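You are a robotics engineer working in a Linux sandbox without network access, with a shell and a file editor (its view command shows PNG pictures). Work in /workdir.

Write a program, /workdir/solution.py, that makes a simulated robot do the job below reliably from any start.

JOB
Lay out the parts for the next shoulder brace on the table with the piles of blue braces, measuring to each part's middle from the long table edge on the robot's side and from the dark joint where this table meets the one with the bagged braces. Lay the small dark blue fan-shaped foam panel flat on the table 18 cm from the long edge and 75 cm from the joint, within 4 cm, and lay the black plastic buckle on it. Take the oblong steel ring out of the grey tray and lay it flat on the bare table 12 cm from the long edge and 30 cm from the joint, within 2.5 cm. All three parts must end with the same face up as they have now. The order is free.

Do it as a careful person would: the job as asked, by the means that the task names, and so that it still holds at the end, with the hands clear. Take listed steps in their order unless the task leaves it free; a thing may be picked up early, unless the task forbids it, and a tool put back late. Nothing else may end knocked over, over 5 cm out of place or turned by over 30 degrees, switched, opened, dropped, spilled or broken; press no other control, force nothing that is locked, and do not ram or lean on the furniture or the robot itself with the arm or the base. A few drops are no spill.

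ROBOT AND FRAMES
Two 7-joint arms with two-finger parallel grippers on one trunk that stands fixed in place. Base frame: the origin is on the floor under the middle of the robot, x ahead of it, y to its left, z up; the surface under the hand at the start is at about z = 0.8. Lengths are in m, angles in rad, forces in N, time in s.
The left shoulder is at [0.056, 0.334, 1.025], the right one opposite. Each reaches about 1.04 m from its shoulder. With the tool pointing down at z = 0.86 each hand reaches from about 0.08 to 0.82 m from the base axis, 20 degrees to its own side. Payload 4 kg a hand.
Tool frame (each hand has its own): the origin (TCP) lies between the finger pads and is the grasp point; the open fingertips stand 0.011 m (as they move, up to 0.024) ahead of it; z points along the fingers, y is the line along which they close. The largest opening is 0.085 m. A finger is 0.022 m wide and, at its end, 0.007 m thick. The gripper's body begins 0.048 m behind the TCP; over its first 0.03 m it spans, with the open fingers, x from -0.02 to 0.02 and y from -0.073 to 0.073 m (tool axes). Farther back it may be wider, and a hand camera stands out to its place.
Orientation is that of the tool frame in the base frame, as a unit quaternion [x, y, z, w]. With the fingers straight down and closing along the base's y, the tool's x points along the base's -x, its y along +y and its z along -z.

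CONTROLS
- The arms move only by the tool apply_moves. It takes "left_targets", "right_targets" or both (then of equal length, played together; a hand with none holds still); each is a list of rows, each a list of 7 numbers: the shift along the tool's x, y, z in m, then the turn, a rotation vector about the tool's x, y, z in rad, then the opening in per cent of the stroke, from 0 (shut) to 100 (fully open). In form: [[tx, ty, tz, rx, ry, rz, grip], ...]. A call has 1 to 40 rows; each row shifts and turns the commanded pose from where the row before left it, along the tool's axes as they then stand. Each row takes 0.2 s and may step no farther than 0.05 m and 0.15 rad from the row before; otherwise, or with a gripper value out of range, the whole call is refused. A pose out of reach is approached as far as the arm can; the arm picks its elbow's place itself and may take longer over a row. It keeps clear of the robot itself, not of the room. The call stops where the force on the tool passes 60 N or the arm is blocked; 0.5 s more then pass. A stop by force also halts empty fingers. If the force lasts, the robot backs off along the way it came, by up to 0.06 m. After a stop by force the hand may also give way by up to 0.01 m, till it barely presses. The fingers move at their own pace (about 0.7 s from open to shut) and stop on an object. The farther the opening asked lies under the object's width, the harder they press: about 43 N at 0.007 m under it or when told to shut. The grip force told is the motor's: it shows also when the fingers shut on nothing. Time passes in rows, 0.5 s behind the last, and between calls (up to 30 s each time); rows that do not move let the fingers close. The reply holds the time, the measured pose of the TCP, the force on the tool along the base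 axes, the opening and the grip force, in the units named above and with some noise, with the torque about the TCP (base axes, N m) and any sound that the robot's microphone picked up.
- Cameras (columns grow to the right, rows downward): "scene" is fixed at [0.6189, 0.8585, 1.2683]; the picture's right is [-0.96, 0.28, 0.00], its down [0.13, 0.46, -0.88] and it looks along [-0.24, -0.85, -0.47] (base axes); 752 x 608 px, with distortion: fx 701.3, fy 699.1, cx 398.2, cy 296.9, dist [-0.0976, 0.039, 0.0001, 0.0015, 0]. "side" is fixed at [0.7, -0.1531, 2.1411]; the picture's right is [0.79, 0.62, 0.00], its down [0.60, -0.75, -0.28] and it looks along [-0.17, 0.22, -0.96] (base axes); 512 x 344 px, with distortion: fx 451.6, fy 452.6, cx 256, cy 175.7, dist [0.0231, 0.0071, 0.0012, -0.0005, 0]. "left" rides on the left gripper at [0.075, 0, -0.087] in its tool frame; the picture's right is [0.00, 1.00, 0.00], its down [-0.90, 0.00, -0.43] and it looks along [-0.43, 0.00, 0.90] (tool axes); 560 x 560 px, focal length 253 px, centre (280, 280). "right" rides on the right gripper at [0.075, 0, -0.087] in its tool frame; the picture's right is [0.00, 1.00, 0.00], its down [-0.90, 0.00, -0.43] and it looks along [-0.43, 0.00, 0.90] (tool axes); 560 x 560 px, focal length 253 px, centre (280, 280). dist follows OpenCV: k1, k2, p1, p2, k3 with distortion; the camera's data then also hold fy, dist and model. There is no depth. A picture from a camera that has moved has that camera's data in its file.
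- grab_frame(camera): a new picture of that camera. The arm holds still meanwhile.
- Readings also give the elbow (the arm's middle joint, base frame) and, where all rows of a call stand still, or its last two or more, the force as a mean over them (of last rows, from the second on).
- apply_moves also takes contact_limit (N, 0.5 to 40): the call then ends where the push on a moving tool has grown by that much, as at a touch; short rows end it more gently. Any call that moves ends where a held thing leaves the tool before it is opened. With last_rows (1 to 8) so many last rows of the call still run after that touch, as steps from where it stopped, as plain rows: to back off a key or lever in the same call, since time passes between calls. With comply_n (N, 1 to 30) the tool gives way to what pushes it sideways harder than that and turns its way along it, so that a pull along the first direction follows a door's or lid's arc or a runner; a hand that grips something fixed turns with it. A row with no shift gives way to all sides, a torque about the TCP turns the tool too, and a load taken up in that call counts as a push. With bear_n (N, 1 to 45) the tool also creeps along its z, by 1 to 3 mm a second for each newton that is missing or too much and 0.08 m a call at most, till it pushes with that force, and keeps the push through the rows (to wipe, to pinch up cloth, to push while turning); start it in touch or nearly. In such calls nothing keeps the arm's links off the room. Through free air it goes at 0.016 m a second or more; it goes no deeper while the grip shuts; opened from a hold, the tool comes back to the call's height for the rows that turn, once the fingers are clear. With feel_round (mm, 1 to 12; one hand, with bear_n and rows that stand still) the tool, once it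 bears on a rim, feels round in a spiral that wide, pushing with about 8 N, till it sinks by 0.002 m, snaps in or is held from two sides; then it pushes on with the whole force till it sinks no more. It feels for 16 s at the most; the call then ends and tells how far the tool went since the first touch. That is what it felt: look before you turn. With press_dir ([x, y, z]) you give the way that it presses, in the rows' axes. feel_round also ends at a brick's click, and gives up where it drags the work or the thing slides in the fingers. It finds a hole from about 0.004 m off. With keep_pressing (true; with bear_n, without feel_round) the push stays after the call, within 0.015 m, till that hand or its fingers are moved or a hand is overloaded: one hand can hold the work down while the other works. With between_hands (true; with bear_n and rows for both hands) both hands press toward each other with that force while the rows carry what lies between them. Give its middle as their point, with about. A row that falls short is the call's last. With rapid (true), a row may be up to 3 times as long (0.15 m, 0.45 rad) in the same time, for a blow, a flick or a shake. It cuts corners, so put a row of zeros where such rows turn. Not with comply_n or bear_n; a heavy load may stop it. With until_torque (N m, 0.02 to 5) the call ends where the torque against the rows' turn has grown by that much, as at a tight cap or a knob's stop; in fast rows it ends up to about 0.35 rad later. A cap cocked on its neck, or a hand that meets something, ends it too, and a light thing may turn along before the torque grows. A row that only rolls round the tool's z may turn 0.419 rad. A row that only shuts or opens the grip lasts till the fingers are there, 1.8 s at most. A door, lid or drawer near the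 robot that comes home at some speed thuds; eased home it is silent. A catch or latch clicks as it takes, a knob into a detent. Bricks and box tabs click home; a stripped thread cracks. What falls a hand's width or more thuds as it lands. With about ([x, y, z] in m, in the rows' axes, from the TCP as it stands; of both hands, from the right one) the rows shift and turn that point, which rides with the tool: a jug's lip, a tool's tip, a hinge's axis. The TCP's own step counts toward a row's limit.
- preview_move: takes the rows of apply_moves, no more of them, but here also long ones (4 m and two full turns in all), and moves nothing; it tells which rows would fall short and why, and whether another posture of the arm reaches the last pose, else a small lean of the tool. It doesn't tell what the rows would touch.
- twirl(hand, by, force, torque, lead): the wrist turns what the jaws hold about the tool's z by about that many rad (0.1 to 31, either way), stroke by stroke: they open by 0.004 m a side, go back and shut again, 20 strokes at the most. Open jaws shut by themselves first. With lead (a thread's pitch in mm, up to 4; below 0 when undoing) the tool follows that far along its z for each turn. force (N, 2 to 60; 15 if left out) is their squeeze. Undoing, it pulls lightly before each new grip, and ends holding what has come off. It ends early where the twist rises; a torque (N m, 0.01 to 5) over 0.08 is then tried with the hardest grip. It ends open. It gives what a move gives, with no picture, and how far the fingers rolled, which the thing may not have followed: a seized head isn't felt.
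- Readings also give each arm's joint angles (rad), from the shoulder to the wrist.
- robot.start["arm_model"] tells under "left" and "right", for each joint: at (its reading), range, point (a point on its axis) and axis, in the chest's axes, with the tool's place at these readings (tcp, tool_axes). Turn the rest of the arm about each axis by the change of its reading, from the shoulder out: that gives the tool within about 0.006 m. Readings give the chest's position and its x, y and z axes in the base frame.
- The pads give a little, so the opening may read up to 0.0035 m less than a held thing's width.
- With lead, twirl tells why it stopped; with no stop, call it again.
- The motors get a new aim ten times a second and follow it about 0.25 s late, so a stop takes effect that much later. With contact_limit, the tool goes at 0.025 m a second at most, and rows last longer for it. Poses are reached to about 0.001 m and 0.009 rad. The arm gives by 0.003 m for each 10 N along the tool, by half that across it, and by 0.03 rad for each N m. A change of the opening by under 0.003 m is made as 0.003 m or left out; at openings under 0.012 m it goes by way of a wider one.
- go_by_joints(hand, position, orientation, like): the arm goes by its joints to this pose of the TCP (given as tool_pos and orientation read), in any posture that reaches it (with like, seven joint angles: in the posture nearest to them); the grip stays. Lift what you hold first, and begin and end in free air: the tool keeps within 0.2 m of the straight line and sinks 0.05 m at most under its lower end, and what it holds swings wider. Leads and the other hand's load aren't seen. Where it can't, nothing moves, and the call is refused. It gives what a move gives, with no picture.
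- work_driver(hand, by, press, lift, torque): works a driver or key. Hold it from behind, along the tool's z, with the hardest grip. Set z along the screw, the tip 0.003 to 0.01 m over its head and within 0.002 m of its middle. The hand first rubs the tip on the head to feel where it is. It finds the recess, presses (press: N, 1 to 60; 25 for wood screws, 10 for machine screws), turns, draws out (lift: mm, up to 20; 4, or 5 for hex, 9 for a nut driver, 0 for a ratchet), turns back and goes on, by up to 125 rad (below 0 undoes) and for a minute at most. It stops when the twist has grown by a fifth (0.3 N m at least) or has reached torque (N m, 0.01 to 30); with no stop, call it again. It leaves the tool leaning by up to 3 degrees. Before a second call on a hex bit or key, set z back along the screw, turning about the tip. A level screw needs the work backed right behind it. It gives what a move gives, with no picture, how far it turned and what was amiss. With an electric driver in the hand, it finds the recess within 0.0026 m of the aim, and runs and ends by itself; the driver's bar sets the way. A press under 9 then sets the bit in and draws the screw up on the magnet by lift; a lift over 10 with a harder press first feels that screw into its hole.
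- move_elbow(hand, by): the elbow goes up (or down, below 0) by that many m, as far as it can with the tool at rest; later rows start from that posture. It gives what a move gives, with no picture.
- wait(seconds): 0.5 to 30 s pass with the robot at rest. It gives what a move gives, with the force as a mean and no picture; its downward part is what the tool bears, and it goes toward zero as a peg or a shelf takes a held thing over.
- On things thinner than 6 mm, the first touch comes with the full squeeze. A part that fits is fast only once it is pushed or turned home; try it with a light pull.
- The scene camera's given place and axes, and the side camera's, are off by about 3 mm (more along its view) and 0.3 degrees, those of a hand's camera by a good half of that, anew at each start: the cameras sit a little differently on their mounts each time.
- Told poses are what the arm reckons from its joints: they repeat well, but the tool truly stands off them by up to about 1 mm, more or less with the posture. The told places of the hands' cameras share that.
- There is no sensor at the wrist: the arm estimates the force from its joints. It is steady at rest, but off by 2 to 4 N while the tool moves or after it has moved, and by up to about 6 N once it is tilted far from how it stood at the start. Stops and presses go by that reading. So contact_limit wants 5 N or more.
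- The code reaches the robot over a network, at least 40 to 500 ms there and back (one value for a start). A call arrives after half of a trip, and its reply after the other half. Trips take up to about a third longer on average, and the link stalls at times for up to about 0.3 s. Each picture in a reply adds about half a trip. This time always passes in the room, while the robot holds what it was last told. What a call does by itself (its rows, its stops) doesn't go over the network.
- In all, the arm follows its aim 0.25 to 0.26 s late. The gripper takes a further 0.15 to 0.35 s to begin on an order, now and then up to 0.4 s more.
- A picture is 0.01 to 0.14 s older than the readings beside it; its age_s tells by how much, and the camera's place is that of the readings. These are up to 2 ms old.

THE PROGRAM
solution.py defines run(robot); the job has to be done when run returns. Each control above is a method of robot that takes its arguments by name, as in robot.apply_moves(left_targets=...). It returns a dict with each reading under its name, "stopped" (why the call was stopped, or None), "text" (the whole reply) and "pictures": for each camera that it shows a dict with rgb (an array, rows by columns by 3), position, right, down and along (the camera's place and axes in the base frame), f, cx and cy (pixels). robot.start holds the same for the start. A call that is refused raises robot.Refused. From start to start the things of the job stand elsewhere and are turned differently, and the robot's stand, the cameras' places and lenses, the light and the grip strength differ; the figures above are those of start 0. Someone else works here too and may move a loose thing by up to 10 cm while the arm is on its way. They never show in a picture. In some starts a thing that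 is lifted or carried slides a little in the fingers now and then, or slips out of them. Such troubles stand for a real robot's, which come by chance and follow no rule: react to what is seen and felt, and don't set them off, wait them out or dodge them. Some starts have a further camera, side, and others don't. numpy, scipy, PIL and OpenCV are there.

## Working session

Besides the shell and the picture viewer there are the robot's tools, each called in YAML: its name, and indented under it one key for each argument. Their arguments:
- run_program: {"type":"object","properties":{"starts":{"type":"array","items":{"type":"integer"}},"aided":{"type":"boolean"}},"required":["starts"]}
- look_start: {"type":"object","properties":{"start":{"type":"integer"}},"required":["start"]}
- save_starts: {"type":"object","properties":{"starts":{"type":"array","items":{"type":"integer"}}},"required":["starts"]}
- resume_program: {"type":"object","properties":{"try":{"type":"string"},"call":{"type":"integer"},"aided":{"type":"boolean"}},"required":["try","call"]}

Start 0 reads:
t: 0.0
left_tool_pos: [0.458, 0.2935, 1.0692]
left_orientation: [0.0, 1.0, 0.0, 0.001]
left_wrist_force: [0.0, 0.0, 0.0]
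left_wrist_torque: [0.0, 0.0, 0.0]
left_width: 0.0852
left_gripper_force: 0.0
left_joint angles: [-0.721, 0.461, -1.243, 1.511, 0.436, 1.478, 2.611]
left_elbow: [0.1899, 0.4569, 1.404]
right_tool_pos: [0.4519, -0.0856, 1.0496]
right_orientation: [0.0, 1.0, 0.001, 0.001]
right_wrist_force: [0.0, 0.0, 0.0]
right_wrist_torque: [0.0, 0.0, 0.0]
right_width: 0.0852
right_gripper_force: 0.0
right_joint angles: [0.3, 0.4, -0.387, 1.375, 0.15, 1.393, 2.456]
right_elbow: [0.216, -0.288, 1.4128]
chest position: [0.0001, -0.0001, 1.0249]
chest axes: [[1.0, 0.0, 0.0], [0.0, 1.0, 0.0], [0.0, 0.0, 1.0]]
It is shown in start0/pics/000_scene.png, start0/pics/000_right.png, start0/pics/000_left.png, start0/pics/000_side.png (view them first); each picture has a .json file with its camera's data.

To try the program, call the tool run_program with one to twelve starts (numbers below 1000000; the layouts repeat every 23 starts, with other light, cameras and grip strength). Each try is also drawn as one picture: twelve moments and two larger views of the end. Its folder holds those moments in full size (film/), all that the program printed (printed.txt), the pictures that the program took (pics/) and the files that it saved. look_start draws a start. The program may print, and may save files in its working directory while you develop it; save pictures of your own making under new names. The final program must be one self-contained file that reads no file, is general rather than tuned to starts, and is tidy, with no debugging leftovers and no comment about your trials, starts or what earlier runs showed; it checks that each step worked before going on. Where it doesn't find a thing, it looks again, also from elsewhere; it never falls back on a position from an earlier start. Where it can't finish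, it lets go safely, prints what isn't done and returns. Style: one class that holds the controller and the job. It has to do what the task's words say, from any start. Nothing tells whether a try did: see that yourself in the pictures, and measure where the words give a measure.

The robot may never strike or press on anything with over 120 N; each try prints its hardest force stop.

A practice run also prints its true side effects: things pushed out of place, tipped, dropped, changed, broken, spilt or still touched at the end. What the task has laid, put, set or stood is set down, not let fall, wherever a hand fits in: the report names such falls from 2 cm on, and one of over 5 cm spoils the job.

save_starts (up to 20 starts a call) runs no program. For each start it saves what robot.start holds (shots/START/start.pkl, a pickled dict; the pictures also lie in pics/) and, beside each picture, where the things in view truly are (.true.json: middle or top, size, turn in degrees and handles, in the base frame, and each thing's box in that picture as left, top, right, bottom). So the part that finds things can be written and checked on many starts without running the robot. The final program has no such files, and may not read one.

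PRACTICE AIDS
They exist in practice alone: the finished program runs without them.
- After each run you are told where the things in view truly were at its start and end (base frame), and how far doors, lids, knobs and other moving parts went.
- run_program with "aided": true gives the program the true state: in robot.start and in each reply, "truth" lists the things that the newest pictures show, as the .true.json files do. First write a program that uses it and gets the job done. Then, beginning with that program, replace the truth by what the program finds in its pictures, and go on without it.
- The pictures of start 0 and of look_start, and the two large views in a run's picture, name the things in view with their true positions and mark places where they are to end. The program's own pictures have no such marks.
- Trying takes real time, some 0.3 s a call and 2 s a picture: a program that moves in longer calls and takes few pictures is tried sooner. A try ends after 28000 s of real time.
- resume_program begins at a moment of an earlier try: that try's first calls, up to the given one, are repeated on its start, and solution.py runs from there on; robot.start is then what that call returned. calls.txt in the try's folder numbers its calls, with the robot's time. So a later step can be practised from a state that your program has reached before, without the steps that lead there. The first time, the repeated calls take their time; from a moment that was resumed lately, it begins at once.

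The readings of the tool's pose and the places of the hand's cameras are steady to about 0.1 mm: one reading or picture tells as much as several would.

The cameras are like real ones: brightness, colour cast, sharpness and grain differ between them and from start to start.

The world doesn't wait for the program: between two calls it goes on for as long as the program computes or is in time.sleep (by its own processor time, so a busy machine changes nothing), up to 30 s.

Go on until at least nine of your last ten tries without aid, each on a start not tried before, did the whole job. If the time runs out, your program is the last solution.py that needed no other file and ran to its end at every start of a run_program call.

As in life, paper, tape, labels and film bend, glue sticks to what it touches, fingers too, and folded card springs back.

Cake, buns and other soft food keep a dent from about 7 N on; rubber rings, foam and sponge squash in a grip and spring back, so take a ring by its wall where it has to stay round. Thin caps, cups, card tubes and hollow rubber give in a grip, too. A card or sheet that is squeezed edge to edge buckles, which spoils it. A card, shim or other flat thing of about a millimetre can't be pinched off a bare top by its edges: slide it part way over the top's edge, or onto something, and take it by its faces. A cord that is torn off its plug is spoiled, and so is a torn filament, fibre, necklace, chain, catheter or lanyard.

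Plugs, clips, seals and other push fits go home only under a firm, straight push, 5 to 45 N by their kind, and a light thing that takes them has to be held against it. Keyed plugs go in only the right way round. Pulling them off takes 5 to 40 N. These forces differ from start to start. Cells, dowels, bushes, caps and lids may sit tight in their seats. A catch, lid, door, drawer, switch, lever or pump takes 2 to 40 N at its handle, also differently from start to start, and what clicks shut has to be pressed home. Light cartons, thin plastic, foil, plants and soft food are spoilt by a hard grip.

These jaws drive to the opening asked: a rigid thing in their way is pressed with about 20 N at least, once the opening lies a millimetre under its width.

```bash
cd /workdir; ls -la . start0 start0/pics; cat start0/pics/*.json; nproc; python3 -c "import cv2, scipy, numpy; print(cv2.__version__, scipy.__version__, numpy.__version__)"
```

```text
.:
total 16
drwxr-xr-x  4 agent agent 4096 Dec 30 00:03 .
drwxr-xr-x 22 root  root  4096 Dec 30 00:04 ..
drwxr-xr-x  2 agent agent 4096 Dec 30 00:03 pics
drwxr-xr-x  3 agent agent 4096 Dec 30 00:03 start0

start0:
total 12
drwxr-xr-x 3 agent agent 4096 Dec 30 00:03 .
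drwxr-xr-x 4 agent agent 4096 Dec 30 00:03 ..
drwxr-xr-x 2 agent agent 4096 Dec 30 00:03 pics

start0/pics:
total 1712
drwxr-xr-x 2 agent agent   4096 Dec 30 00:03 .
drwxr-xr-x 3 agent agent   4096 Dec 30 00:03 ..
-rw-r--r-- 1 agent agent    194 Jan  1  1970 000_left.json
-rw-r--r-- 1 agent agent 429235 Jan  1  1970 000_left.png
-rw-r--r-- 1 agent agent    196 Jan  1  1970 000_right.json
-rw-r--r-- 1 agent agent 457618 Jan  1  1970 000_right.png
-rw-r--r-- 1 agent agent    275 Jan  1  1970 000_scene.json
-rw-r--r-- 1 agent agent 569107 Jan  1  1970 000_scene.png
-rw-r--r-- 1 agent agent    271 Jan  1  1970 000_side.json
-rw-r--r-- 1 agent agent 268966 Jan  1  1970 000_side.png
{"position": [0.384, 0.2939, 1.1562], "right": [-0.0027, 1.0, -0.0019], "down": [0.9015, 0.0033, 0.433], "along": [0.433, -0.0005, -0.9015], "f": 253.2, "cx": 280.0, "cy": 280.0, "age_s": 0.034}{"position": [0.3764, -0.0847, 1.1358], "right": [-0.0017, 1.0, 0.0008], "down": [0.9018, 0.0011, 0.4321], "along": [0.4321, 0.0015, -0.9018], "f": 253.2, "cx": 280.0, "cy": 280.0, "age_s": 0.038}{"position": [0.6189, 0.8585, 1.2683], "right": [-0.9606, 0.2779, 0.0], "down": [0.1319, 0.4558, -0.8802], "along": [-0.2446, -0.8456, -0.4745], "f": 701.3, "cx": 398.2, "cy": 296.9, "fy": 699.1, "dist": [-0.0976, 0.039, 0.0001, 0.0015, 0], "model": "radial", "age_s": 0.025}{"position": [0.7, -0.1531, 2.1411], "right": [0.7851, 0.6194, 0.0], "down": [0.5953, -0.7545, -0.2765], "along": [-0.1712, 0.217, -0.961], "f": 451.6, "cx": 256.0, "cy": 175.7, "fy": 452.6, "dist": [0.0231, 0.0071, 0.0012, -0.0005, 0], "model": "radial", "age_s": 0.015}2
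4.12.0 1.16.1 2.3.5
```

View /workdir/start0/pics/000_scene.png

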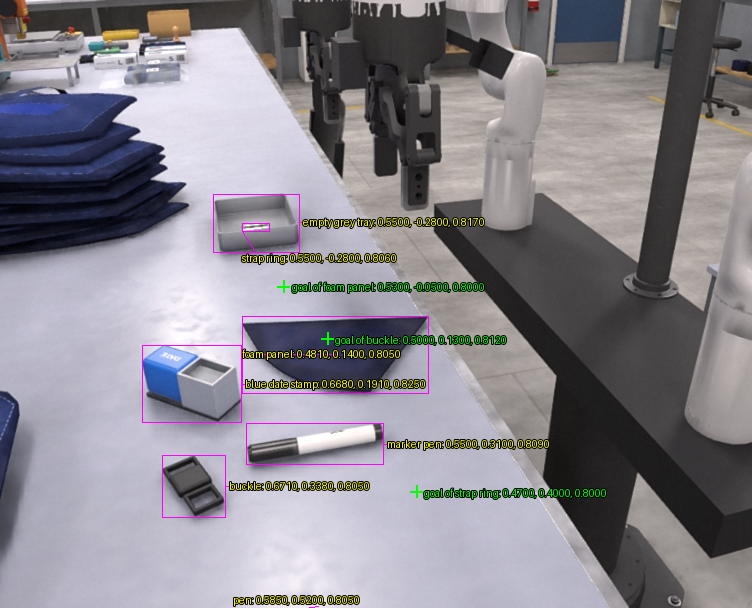

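View /workdir/start0/pics/000_right.png

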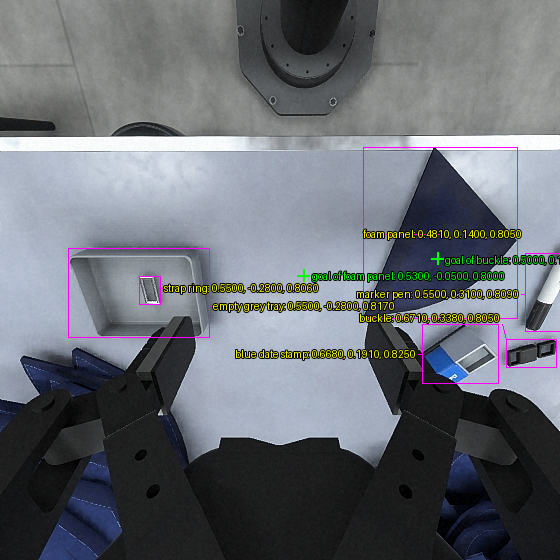

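View /workdir/start0/pics/000_left.png

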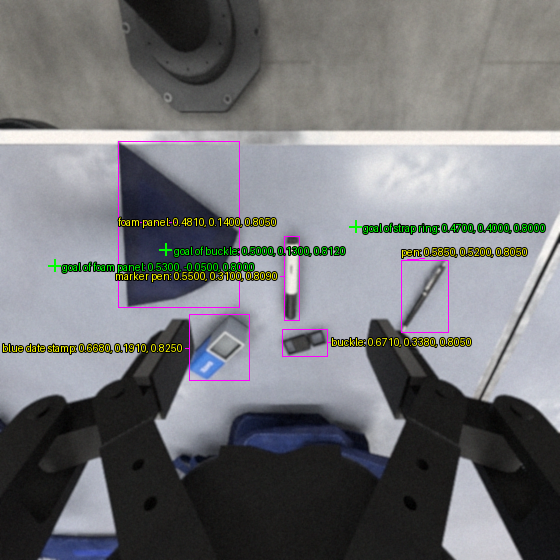

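View /workdir/start0/pics/000_side.png

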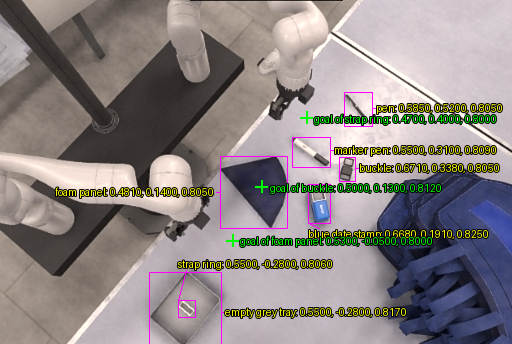

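save_starts:
  starts: [0,1,2,3,4,5,6,7,8,9,10,11]

```text
shots/0: start.pkl, pics/000_scene.true.json, pics/000_right.true.json, pics/000_left.true.json, pics/000_side.true.json
shots/1: start.pkl, pics/000_scene.true.json, pics/000_right.true.json, pics/000_left.true.json, pics/000_side.true.json
shots/2: start.pkl, pics/000_scene.true.json, pics/000_right.true.json, pics/000_left.true.json, pics/000_side.true.json
shots/3: start.pkl, pics/000_scene.true.json, pics/000_right.true.json, pics/000_left.true.json, pics/000_side.true.json
shots/4: start.pkl, pics/000_scene.true.json, pics/000_right.true.json, pics/000_left.true.json, pics/000_side.true.json
shots/5: start.pkl, pics/000_scene.true.json, pics/000_right.true.json, pics/000_left.true.json, pics/000_side.true.json
shots/6: start.pkl, pics/000_scene.true.json, pics/000_right.true.json, pics/000_left.true.json, pics/000_side.true.json
shots/7: start.pkl, pics/000_scene.true.json, pics/000_right.true.json, pics/000_left.true.json, pics/000_side.true.json
shots/8: start.pkl, pics/000_scene.true.json, pics/000_right.true.json, pics/000_left.true.json, pics/000_side.true.json
shots/9: start.pkl, pics/000_scene.true.json, pics/000_right.true.json, pics/000_left.true.json, pics/000_side.true.json
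shots/10: start.pkl, pics/000_scene.true.json, pics/000_right.true.json, pics/000_left.true.json, pics/000_side.true.json
shots/11: start.pkl, pics/000_scene.true.json, pics/000_right.true.json, pics/000_left.true.json, pics/000_side.true.json
```

```bash
cd /workdir; ls -R shots/0; cat shots/0/pics/000_*.true.json; python3 -c "
import pickle
d=pickle.load(open('shots/0/start.pkl','rb'))
for k,v in d.items():
    if k=='pictures':
        for c,p in v.items(): print(c,{a:(b.shape if a=='rgb' else b) for a,b in p.items()})
    else: print(k,repr(v))
"
```

```text
shots/0:
pics
start.pkl

shots/0/pics:
000_left.json
000_left.png
000_left.true.json
000_right.json
000_right.png
000_right.true.json
000_scene.json
000_scene.png
000_scene.true.json
000_side.json
000_side.png
000_side.true.json
{"time_s": 0.0, "things": [{"name": "foam panel", "centre": [0.481, 0.14, 0.805], "size": [0.238, 0.19, 0.009], "yaw": 0.0, "tilt": 0, "foot_top_z": [0.8, 0.809], "box": [118, 141, 239, 307]}, {"name": "buckle", "centre": [0.671, 0.338, 0.805], "size": [0.072, 0.034, 0.011], "yaw": -69.0, "tilt": 0, "foot_top_z": [0.8, 0.811], "box": [282, 329, 327, 356]}, {"name": "strap ring", "centre": [0.55, -0.28, 0.806], "size": [0.046, 0.022, 0.005], "yaw": 0.0, "tilt": 0, "foot_top_z": [0.804, 0.809]}, {"name": "marker pen", "centre": [0.55, 0.31, 0.809], "size": [0.135, 0.02, 0.018], "yaw": 0.0, "tilt": 0, "foot_top_z": [0.8, 0.818], "box": [284, 236, 299, 320]}, {"name": "empty grey tray", "centre": [0.55, -0.28, 0.817], "size": [0.13, 0.16, 0.035], "yaw": 0.0, "tilt": 0, "foot_top_z": [0.8, 0.835]}, {"name": "blue date stamp", "centre": [0.668, 0.191, 0.825], "size": [0.103, 0.042, 0.05], "yaw": -42.0, "tilt": 0, "foot_top_z": [0.8, 0.85], "box": [189, 314, 249, 380]}, {"name": "pen", "centre":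 [0.585, 0.52, 0.805], "size": [0.142, 0.012, 0.01], "yaw": -17.0, "tilt": 0, "foot_top_z": [0.8, 0.81], "box": [401, 260, 448, 332]}]}{"time_s": 0.0, "things": [{"name": "foam panel", "centre": [0.481, 0.14, 0.805], "size": [0.238, 0.19, 0.009], "yaw": 0.0, "tilt": 0, "foot_top_z": [0.8, 0.809], "box": [363, 147, 517, 318]}, {"name": "buckle", "centre": [0.671, 0.338, 0.805], "size": [0.072, 0.034, 0.011], "yaw": -69.0, "tilt": 0, "foot_top_z": [0.8, 0.811], "box": [506, 339, 556, 367]}, {"name": "strap ring", "centre": [0.55, -0.28, 0.806], "size": [0.046, 0.022, 0.005], "yaw": 0.0, "tilt": 0, "foot_top_z": [0.804, 0.809], "box": [139, 276, 160, 304]}, {"name": "marker pen", "centre": [0.55, 0.31, 0.809], "size": [0.135, 0.02, 0.018], "yaw": 0.0, "tilt": 0, "foot_top_z": [0.8, 0.818], "box": [525, 253, 560, 331]}, {"name": "empty grey tray", "centre": [0.55, -0.28, 0.817], "size": [0.13, 0.16, 0.035], "yaw": 0.0, "tilt": 0, "foot_top_z": [0.8, 0.835], "box": [68, 248, 209, 337]}, {"name": "blue date stamp", "centre": [0.668, 0.191, 0.825], "size": [0.103, 0.042, 0.05], "yaw": -42.0, "tilt": 0, "foot_top_z": [0.8, 0.85], "box": [422, 324, 498, 383]}, {"name": "pen", "centre": [0.585, 0.52, 0.805], "size": [0.142, 0.012, 0.01], "yaw": -17.0, "tilt": 0, "foot_top_z": [0.8, 0.81]}]}{"time_s": 0.0, "things": [{"name": "foam panel", "centre": [0.481, 0.14, 0.805], "size": [0.238, 0.19, 0.009], "yaw": 0.0, "tilt": 0, "foot_top_z": [0.8, 0.809], "box": [242, 316, 428, 393]}, {"name": "buckle", "centre": [0.671, 0.338, 0.805], "size": [0.072, 0.034, 0.011], "yaw": -69.0, "tilt": 0, "foot_top_z": [0.8, 0.811], "box": [162, 455, 225, 517]}, {"name": "strap ring", "centre": [0.55, -0.28, 0.806], "size": [0.046, 0.022, 0.005], "yaw": 0.0, "tilt": 0, "foot_top_z": [0.804, 0.809], "box":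 [242, 223, 269, 231]}, {"name": "marker pen", "centre": [0.55, 0.31, 0.809], "size": [0.135, 0.02, 0.018], "yaw": 0.0, "tilt": 0, "foot_top_z": [0.8, 0.818], "box": [246, 423, 383, 464]}, {"name": "empty grey tray", "centre": [0.55, -0.28, 0.817], "size": [0.13, 0.16, 0.035], "yaw": 0.0, "tilt": 0, "foot_top_z": [0.8, 0.835], "box": [213, 194, 299, 252]}, {"name": "blue date stamp", "centre": [0.668, 0.191, 0.825], "size": [0.103, 0.042, 0.05], "yaw": -42.0, "tilt": 0, "foot_top_z": [0.8, 0.85], "box": [142, 345, 241, 422]}, {"name": "pen", "centre": [0.585, 0.52, 0.805], "size": [0.142, 0.012, 0.01], "yaw": -17.0, "tilt": 0, "foot_top_z": [0.8, 0.81], "box": [233, 619, 404, 627]}]}{"time_s": 0.0, "things": [{"name": "foam panel", "centre": [0.481, 0.14, 0.805], "size": [0.238, 0.19, 0.009], "yaw": 0.0, "tilt": 0, "foot_top_z": [0.8, 0.809], "box": [220, 156, 287, 228]}, {"name": "buckle", "centre": [0.671, 0.338, 0.805], "size": [0.072, 0.034, 0.011], "yaw": -69.0, "tilt": 0, "foot_top_z": [0.8, 0.811], "box": [339, 157, 355, 181]}, {"name": "strap ring", "centre": [0.55, -0.28, 0.806], "size": [0.046, 0.022, 0.005], "yaw": 0.0, "tilt": 0, "foot_top_z": [0.804, 0.809], "box": [178, 300, 195, 317]}, {"name": "marker pen", "centre": [0.55, 0.31, 0.809], "size": [0.135, 0.02, 0.018], "yaw": 0.0, "tilt": 0, "foot_top_z": [0.8, 0.818], "box": [292, 137, 330, 167]}, {"name": "empty grey tray", "centre": [0.55, -0.28, 0.817], "size": [0.13, 0.16, 0.035], "yaw": 0.0, "tilt": 0, "foot_top_z": [0.8, 0.835], "box": [149, 272, 221, 347]}, {"name": "blue date stamp", "centre": [0.668, 0.191, 0.825], "size": [0.103, 0.042, 0.05], "yaw": -42.0, "tilt": 0, "foot_top_z": [0.8, 0.85], "box": [308, 184, 330, 223]}, {"name": "pen", "centre": [0.585, 0.52, 0.805], "size": [0.142, 0.012, 0.01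], "yaw": -17.0, "tilt": 0, "foot_top_z": [0.8, 0.81], "box": [344, 92, 372, 126]}]}stopped None
text 't: 0.0\nleft_tool_pos: [0.458, 0.2935, 1.0692]\nleft_orientation: [0.0, 1.0, 0.0, 0.001]\nleft_wrist_force: [0.0, 0.0, 0.0]\nleft_wrist_torque: [0.0, 0.0, 0.0]\nleft_width: 0.0852\nleft_gripper_force: 0.0\nleft_joint angles: [-0.721, 0.461, -1.243, 1.511, 0.436, 1.478, 2.611]\nleft_elbow: [0.1899, 0.4569, 1.404]\nright_tool_pos: [0.4519, -0.0856, 1.0496]\nright_orientation: [0.0, 1.0, 0.001, 0.001]\nright_wrist_force: [0.0, 0.0, 0.0]\nright_wrist_torque: [0.0, 0.0, 0.0]\nright_width: 0.0852\nright_gripper_force: 0.0\nright_joint angles: [0.3, 0.4, -0.387, 1.375, 0.15, 1.393, 2.456]\nright_elbow: [0.216, -0.288, 1.4128]\nchest position: [0.0001, -0.0001, 1.0249]\nchest axes: [[1.0, 0.0, 0.0], [0.0, 1.0, 0.0], [0.0, 0.0, 1.0]]'
t 0.0
left_tool_pos [0.458, 0.2935, 1.0692]
left_orientation [0.0, 1.0, 0.0, 0.001]
left_wrist_force [0.0, 0.0, 0.0]
left_wrist_torque [0.0, 0.0, 0.0]
left_width 0.0852
left_gripper_force 0.0
left_joint angles [-0.721, 0.461, -1.243, 1.511, 0.436, 1.478, 2.611]
left_elbow [0.1899, 0.4569, 1.404]
right_tool_pos [0.4519, -0.0856, 1.0496]
right_orientation [0.0, 1.0, 0.001, 0.001]
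right_wrist_force [0.0, 0.0, 0.0]
right_wrist_torque [0.0, 0.0, 0.0]
right_width 0.0852
right_gripper_force 0.0
right_joint angles [0.3, 0.4, -0.387, 1.375, 0.15, 1.393, 2.456]
right_elbow [0.216, -0.288, 1.4128]
chest position [0.0001, -0.0001, 1.0249]
chest axes [[1.0, 0.0, 0.0], [0.0, 1.0, 0.0], [0.0, 0.0, 1.0]]
scene {'position': array([0.6189, 0.8585, 1.2683]), 'right': array([-0.9606,  0.2779,  0.    ]), 'down': array([ 0.1319,  0.4558, -0.8802]), 'along': array([-0.2446, -0.8456, -0.4745]), 'f': 701.3, 'cx': 398.2, 'cy': 296.9, 'fy': 699.1, 'dist': array([-0.0976,  0.039 ,  0.0001,  0.0015,  0.    ]), 'model': 'radial', 'age_s': 0.025, 'rgb': (608, 752, 3)}
right {'position': array([ 0.3764, -0.0847,  1.1358]), 'right': array([-1.7e-03,  1.0e+00,  8.0e-04]), 'down': array([0.9018, 0.0011, 0.4321]), 'along': array([ 0.4321,  0.0015, -0.9018]), 'f': 253.2, 'cx': 280.0, 'cy': 280.0, 'age_s': 0.038, 'rgb': (560, 560, 3)}
left {'position': array([0.384 , 0.2939, 1.1562]), 'right': array([-0.0027,  1.    , -0.0019]), 'down': array([0.9015, 0.0033, 0.433 ]), 'along': array([ 4.330e-01, -5.000e-04, -9.015e-01]), 'f': 253.2, 'cx': 280.0, 'cy': 280.0, 'age_s': 0.034, 'rgb': (560, 560, 3)}
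side {'position': array([ 0.7   , -0.1531,  2.1411]), 'right': array([0.7851, 0.6194, 0.    ]), 'down': array([ 0.5953, -0.7545, -0.2765]), 'along': array([-0.1712,  0.217 , -0.961 ]), 'f': 451.6, 'cx': 256.0, 'cy': 175.7, 'fy': 452.6, 'dist': array([ 0.0231,  0.0071,  0.0012, -0.0005,  0.    ]), 'model': 'radial', 'age_s': 0.015, 'rgb': (344, 512, 3)}
arm_model {'left': {'at': [-0.72134, 0.46042, -1.24355, 1.51215, 0.43686, 1.47812, 2.61171], 'range': [[-3.05433, 3.05433], [-2.19911, 2.19911], [-3.05433, 3.05433], [0.03491, 2.53073], [-3.05433, 3.05433], [-2.04204, 2.04204], [-3.05433, 3.05433]], 'point': [[0.06, 0.33, -0.1284], [0.0565, 0.334, 0.0], [0.1224, 0.4006, 0.1885], [0.1899, 0.4572, 0.3796], [0.3664, 0.3473, 0.3635], [0.4574, 0.2938, 0.354], [0.4577, 0.2936, 0.1865]], 'axis': [[0.0, 0.0, -1.0], [-0.6604, 0.751, 0.0], [0.3337, 0.2934, 0.8959], [0.4247, 0.8016, -0.4207], [0.8597, -0.5028, -0.0901], [0.5049, 0.8632, 0.0006], [0.0024, -0.0007, -1.0]], 'slides': [False, False, False, False, False, False, False], 'tcp': [0.458, 0.2935, 0.0445], 'tool_axes': [[-1.0, -0.0006, -0.0024], [-0.0006, 1.0, -0.0007], [0.0024, -0.0007, -1.0]]}, 'right': {'at': [0.30107, 0.4002, -0.38729, 1.37567, 0.1494, 1.39207, 2.45498], 'range': [[-3.05433, 3.05433], [-2.19911, 2.19911], [-3.05433, 3.05433], [0.03491, 2.53073], [-3.05433, 3.05433], [-2.04204, 2.04204], [-3.05433, 3.05433]], 'point': [[0.06, -0.33, -0.1284], [0.0616, -0.3351, 0.0], [0.1418, -0.3169, 0.1938], [0.2162, -0.2876, 0.3884], [0.371, -0.1525, 0.3528], [0.4515, -0.0863, 0.3343], [0.4517, -0.0858, 0.1668]], 'axis': [[0.0, 0.0, 1.0], [-0.2965, 0.955, 0.0], [-0.3721, -0.1155, -0.921], [-0.6067, 0.7812, 0.1472], [-0.7612, -0.6243, 0.1753], [-0.6341, 0.7733, 0.0006], [-0.0015, -0.002, 1.0]], 'slides': [False, False, False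, False, False, False, False], 'tcp': [0.4519, -0.0855, 0.0248], 'tool_axes': [[-1.0, -0.0001, -0.0015], [-0.0001, 1.0, 0.002], [0.0015, 0.002, -1.0]]}}
```

save_starts:
  starts: [12,13,14,15,16,17,18,19,20,21,22,23,24,25]

```text
shots/12: start.pkl, pics/000_scene.true.json, pics/000_right.true.json, pics/000_left.true.json, pics/000_side.true.json
shots/13: start.pkl, pics/000_scene.true.json, pics/000_right.true.json, pics/000_left.true.json, pics/000_side.true.json
shots/14: start.pkl, pics/000_scene.true.json, pics/000_right.true.json, pics/000_left.true.json, pics/000_side.true.json
shots/15: start.pkl, pics/000_scene.true.json, pics/000_right.true.json, pics/000_left.true.json, pics/000_side.true.json
shots/16: start.pkl, pics/000_scene.true.json, pics/000_right.true.json, pics/000_left.true.json, pics/000_side.true.json
shots/17: start.pkl, pics/000_scene.true.json, pics/000_right.true.json, pics/000_left.true.json, pics/000_side.true.json
shots/18: start.pkl, pics/000_scene.true.json, pics/000_right.true.json, pics/000_left.true.json, pics/000_side.true.json
shots/19: start.pkl, pics/000_scene.true.json, pics/000_right.true.json, pics/000_left.true.json, pics/000_side.true.json
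shots/20: start.pkl, pics/000_scene.true.json, pics/000_right.true.json, pics/000_left.true.json, pics/000_side.true.json
shots/21: start.pkl, pics/000_scene.true.json, pics/000_right.true.json, pics/000_left.true.json, pics/000_side.true.json
shots/22: start.pkl, pics/000_scene.true.json, pics/000_right.true.json, pics/000_left.true.json, pics/000_side.true.json
shots/23: start.pkl, pics/000_scene.true.json, pics/000_right.true.json, pics/000_left.true.json, pics/000_side.true.json
shots/24: start.pkl, pics/000_scene.true.json, pics/000_right.true.json, pics/000_left.true.json, pics/000_side.true.json
shots/25: start.pkl, pics/000_scene.true.json, pics/000_right.true.json, pics/000_left.true.json, pics/000_side.true.json
```

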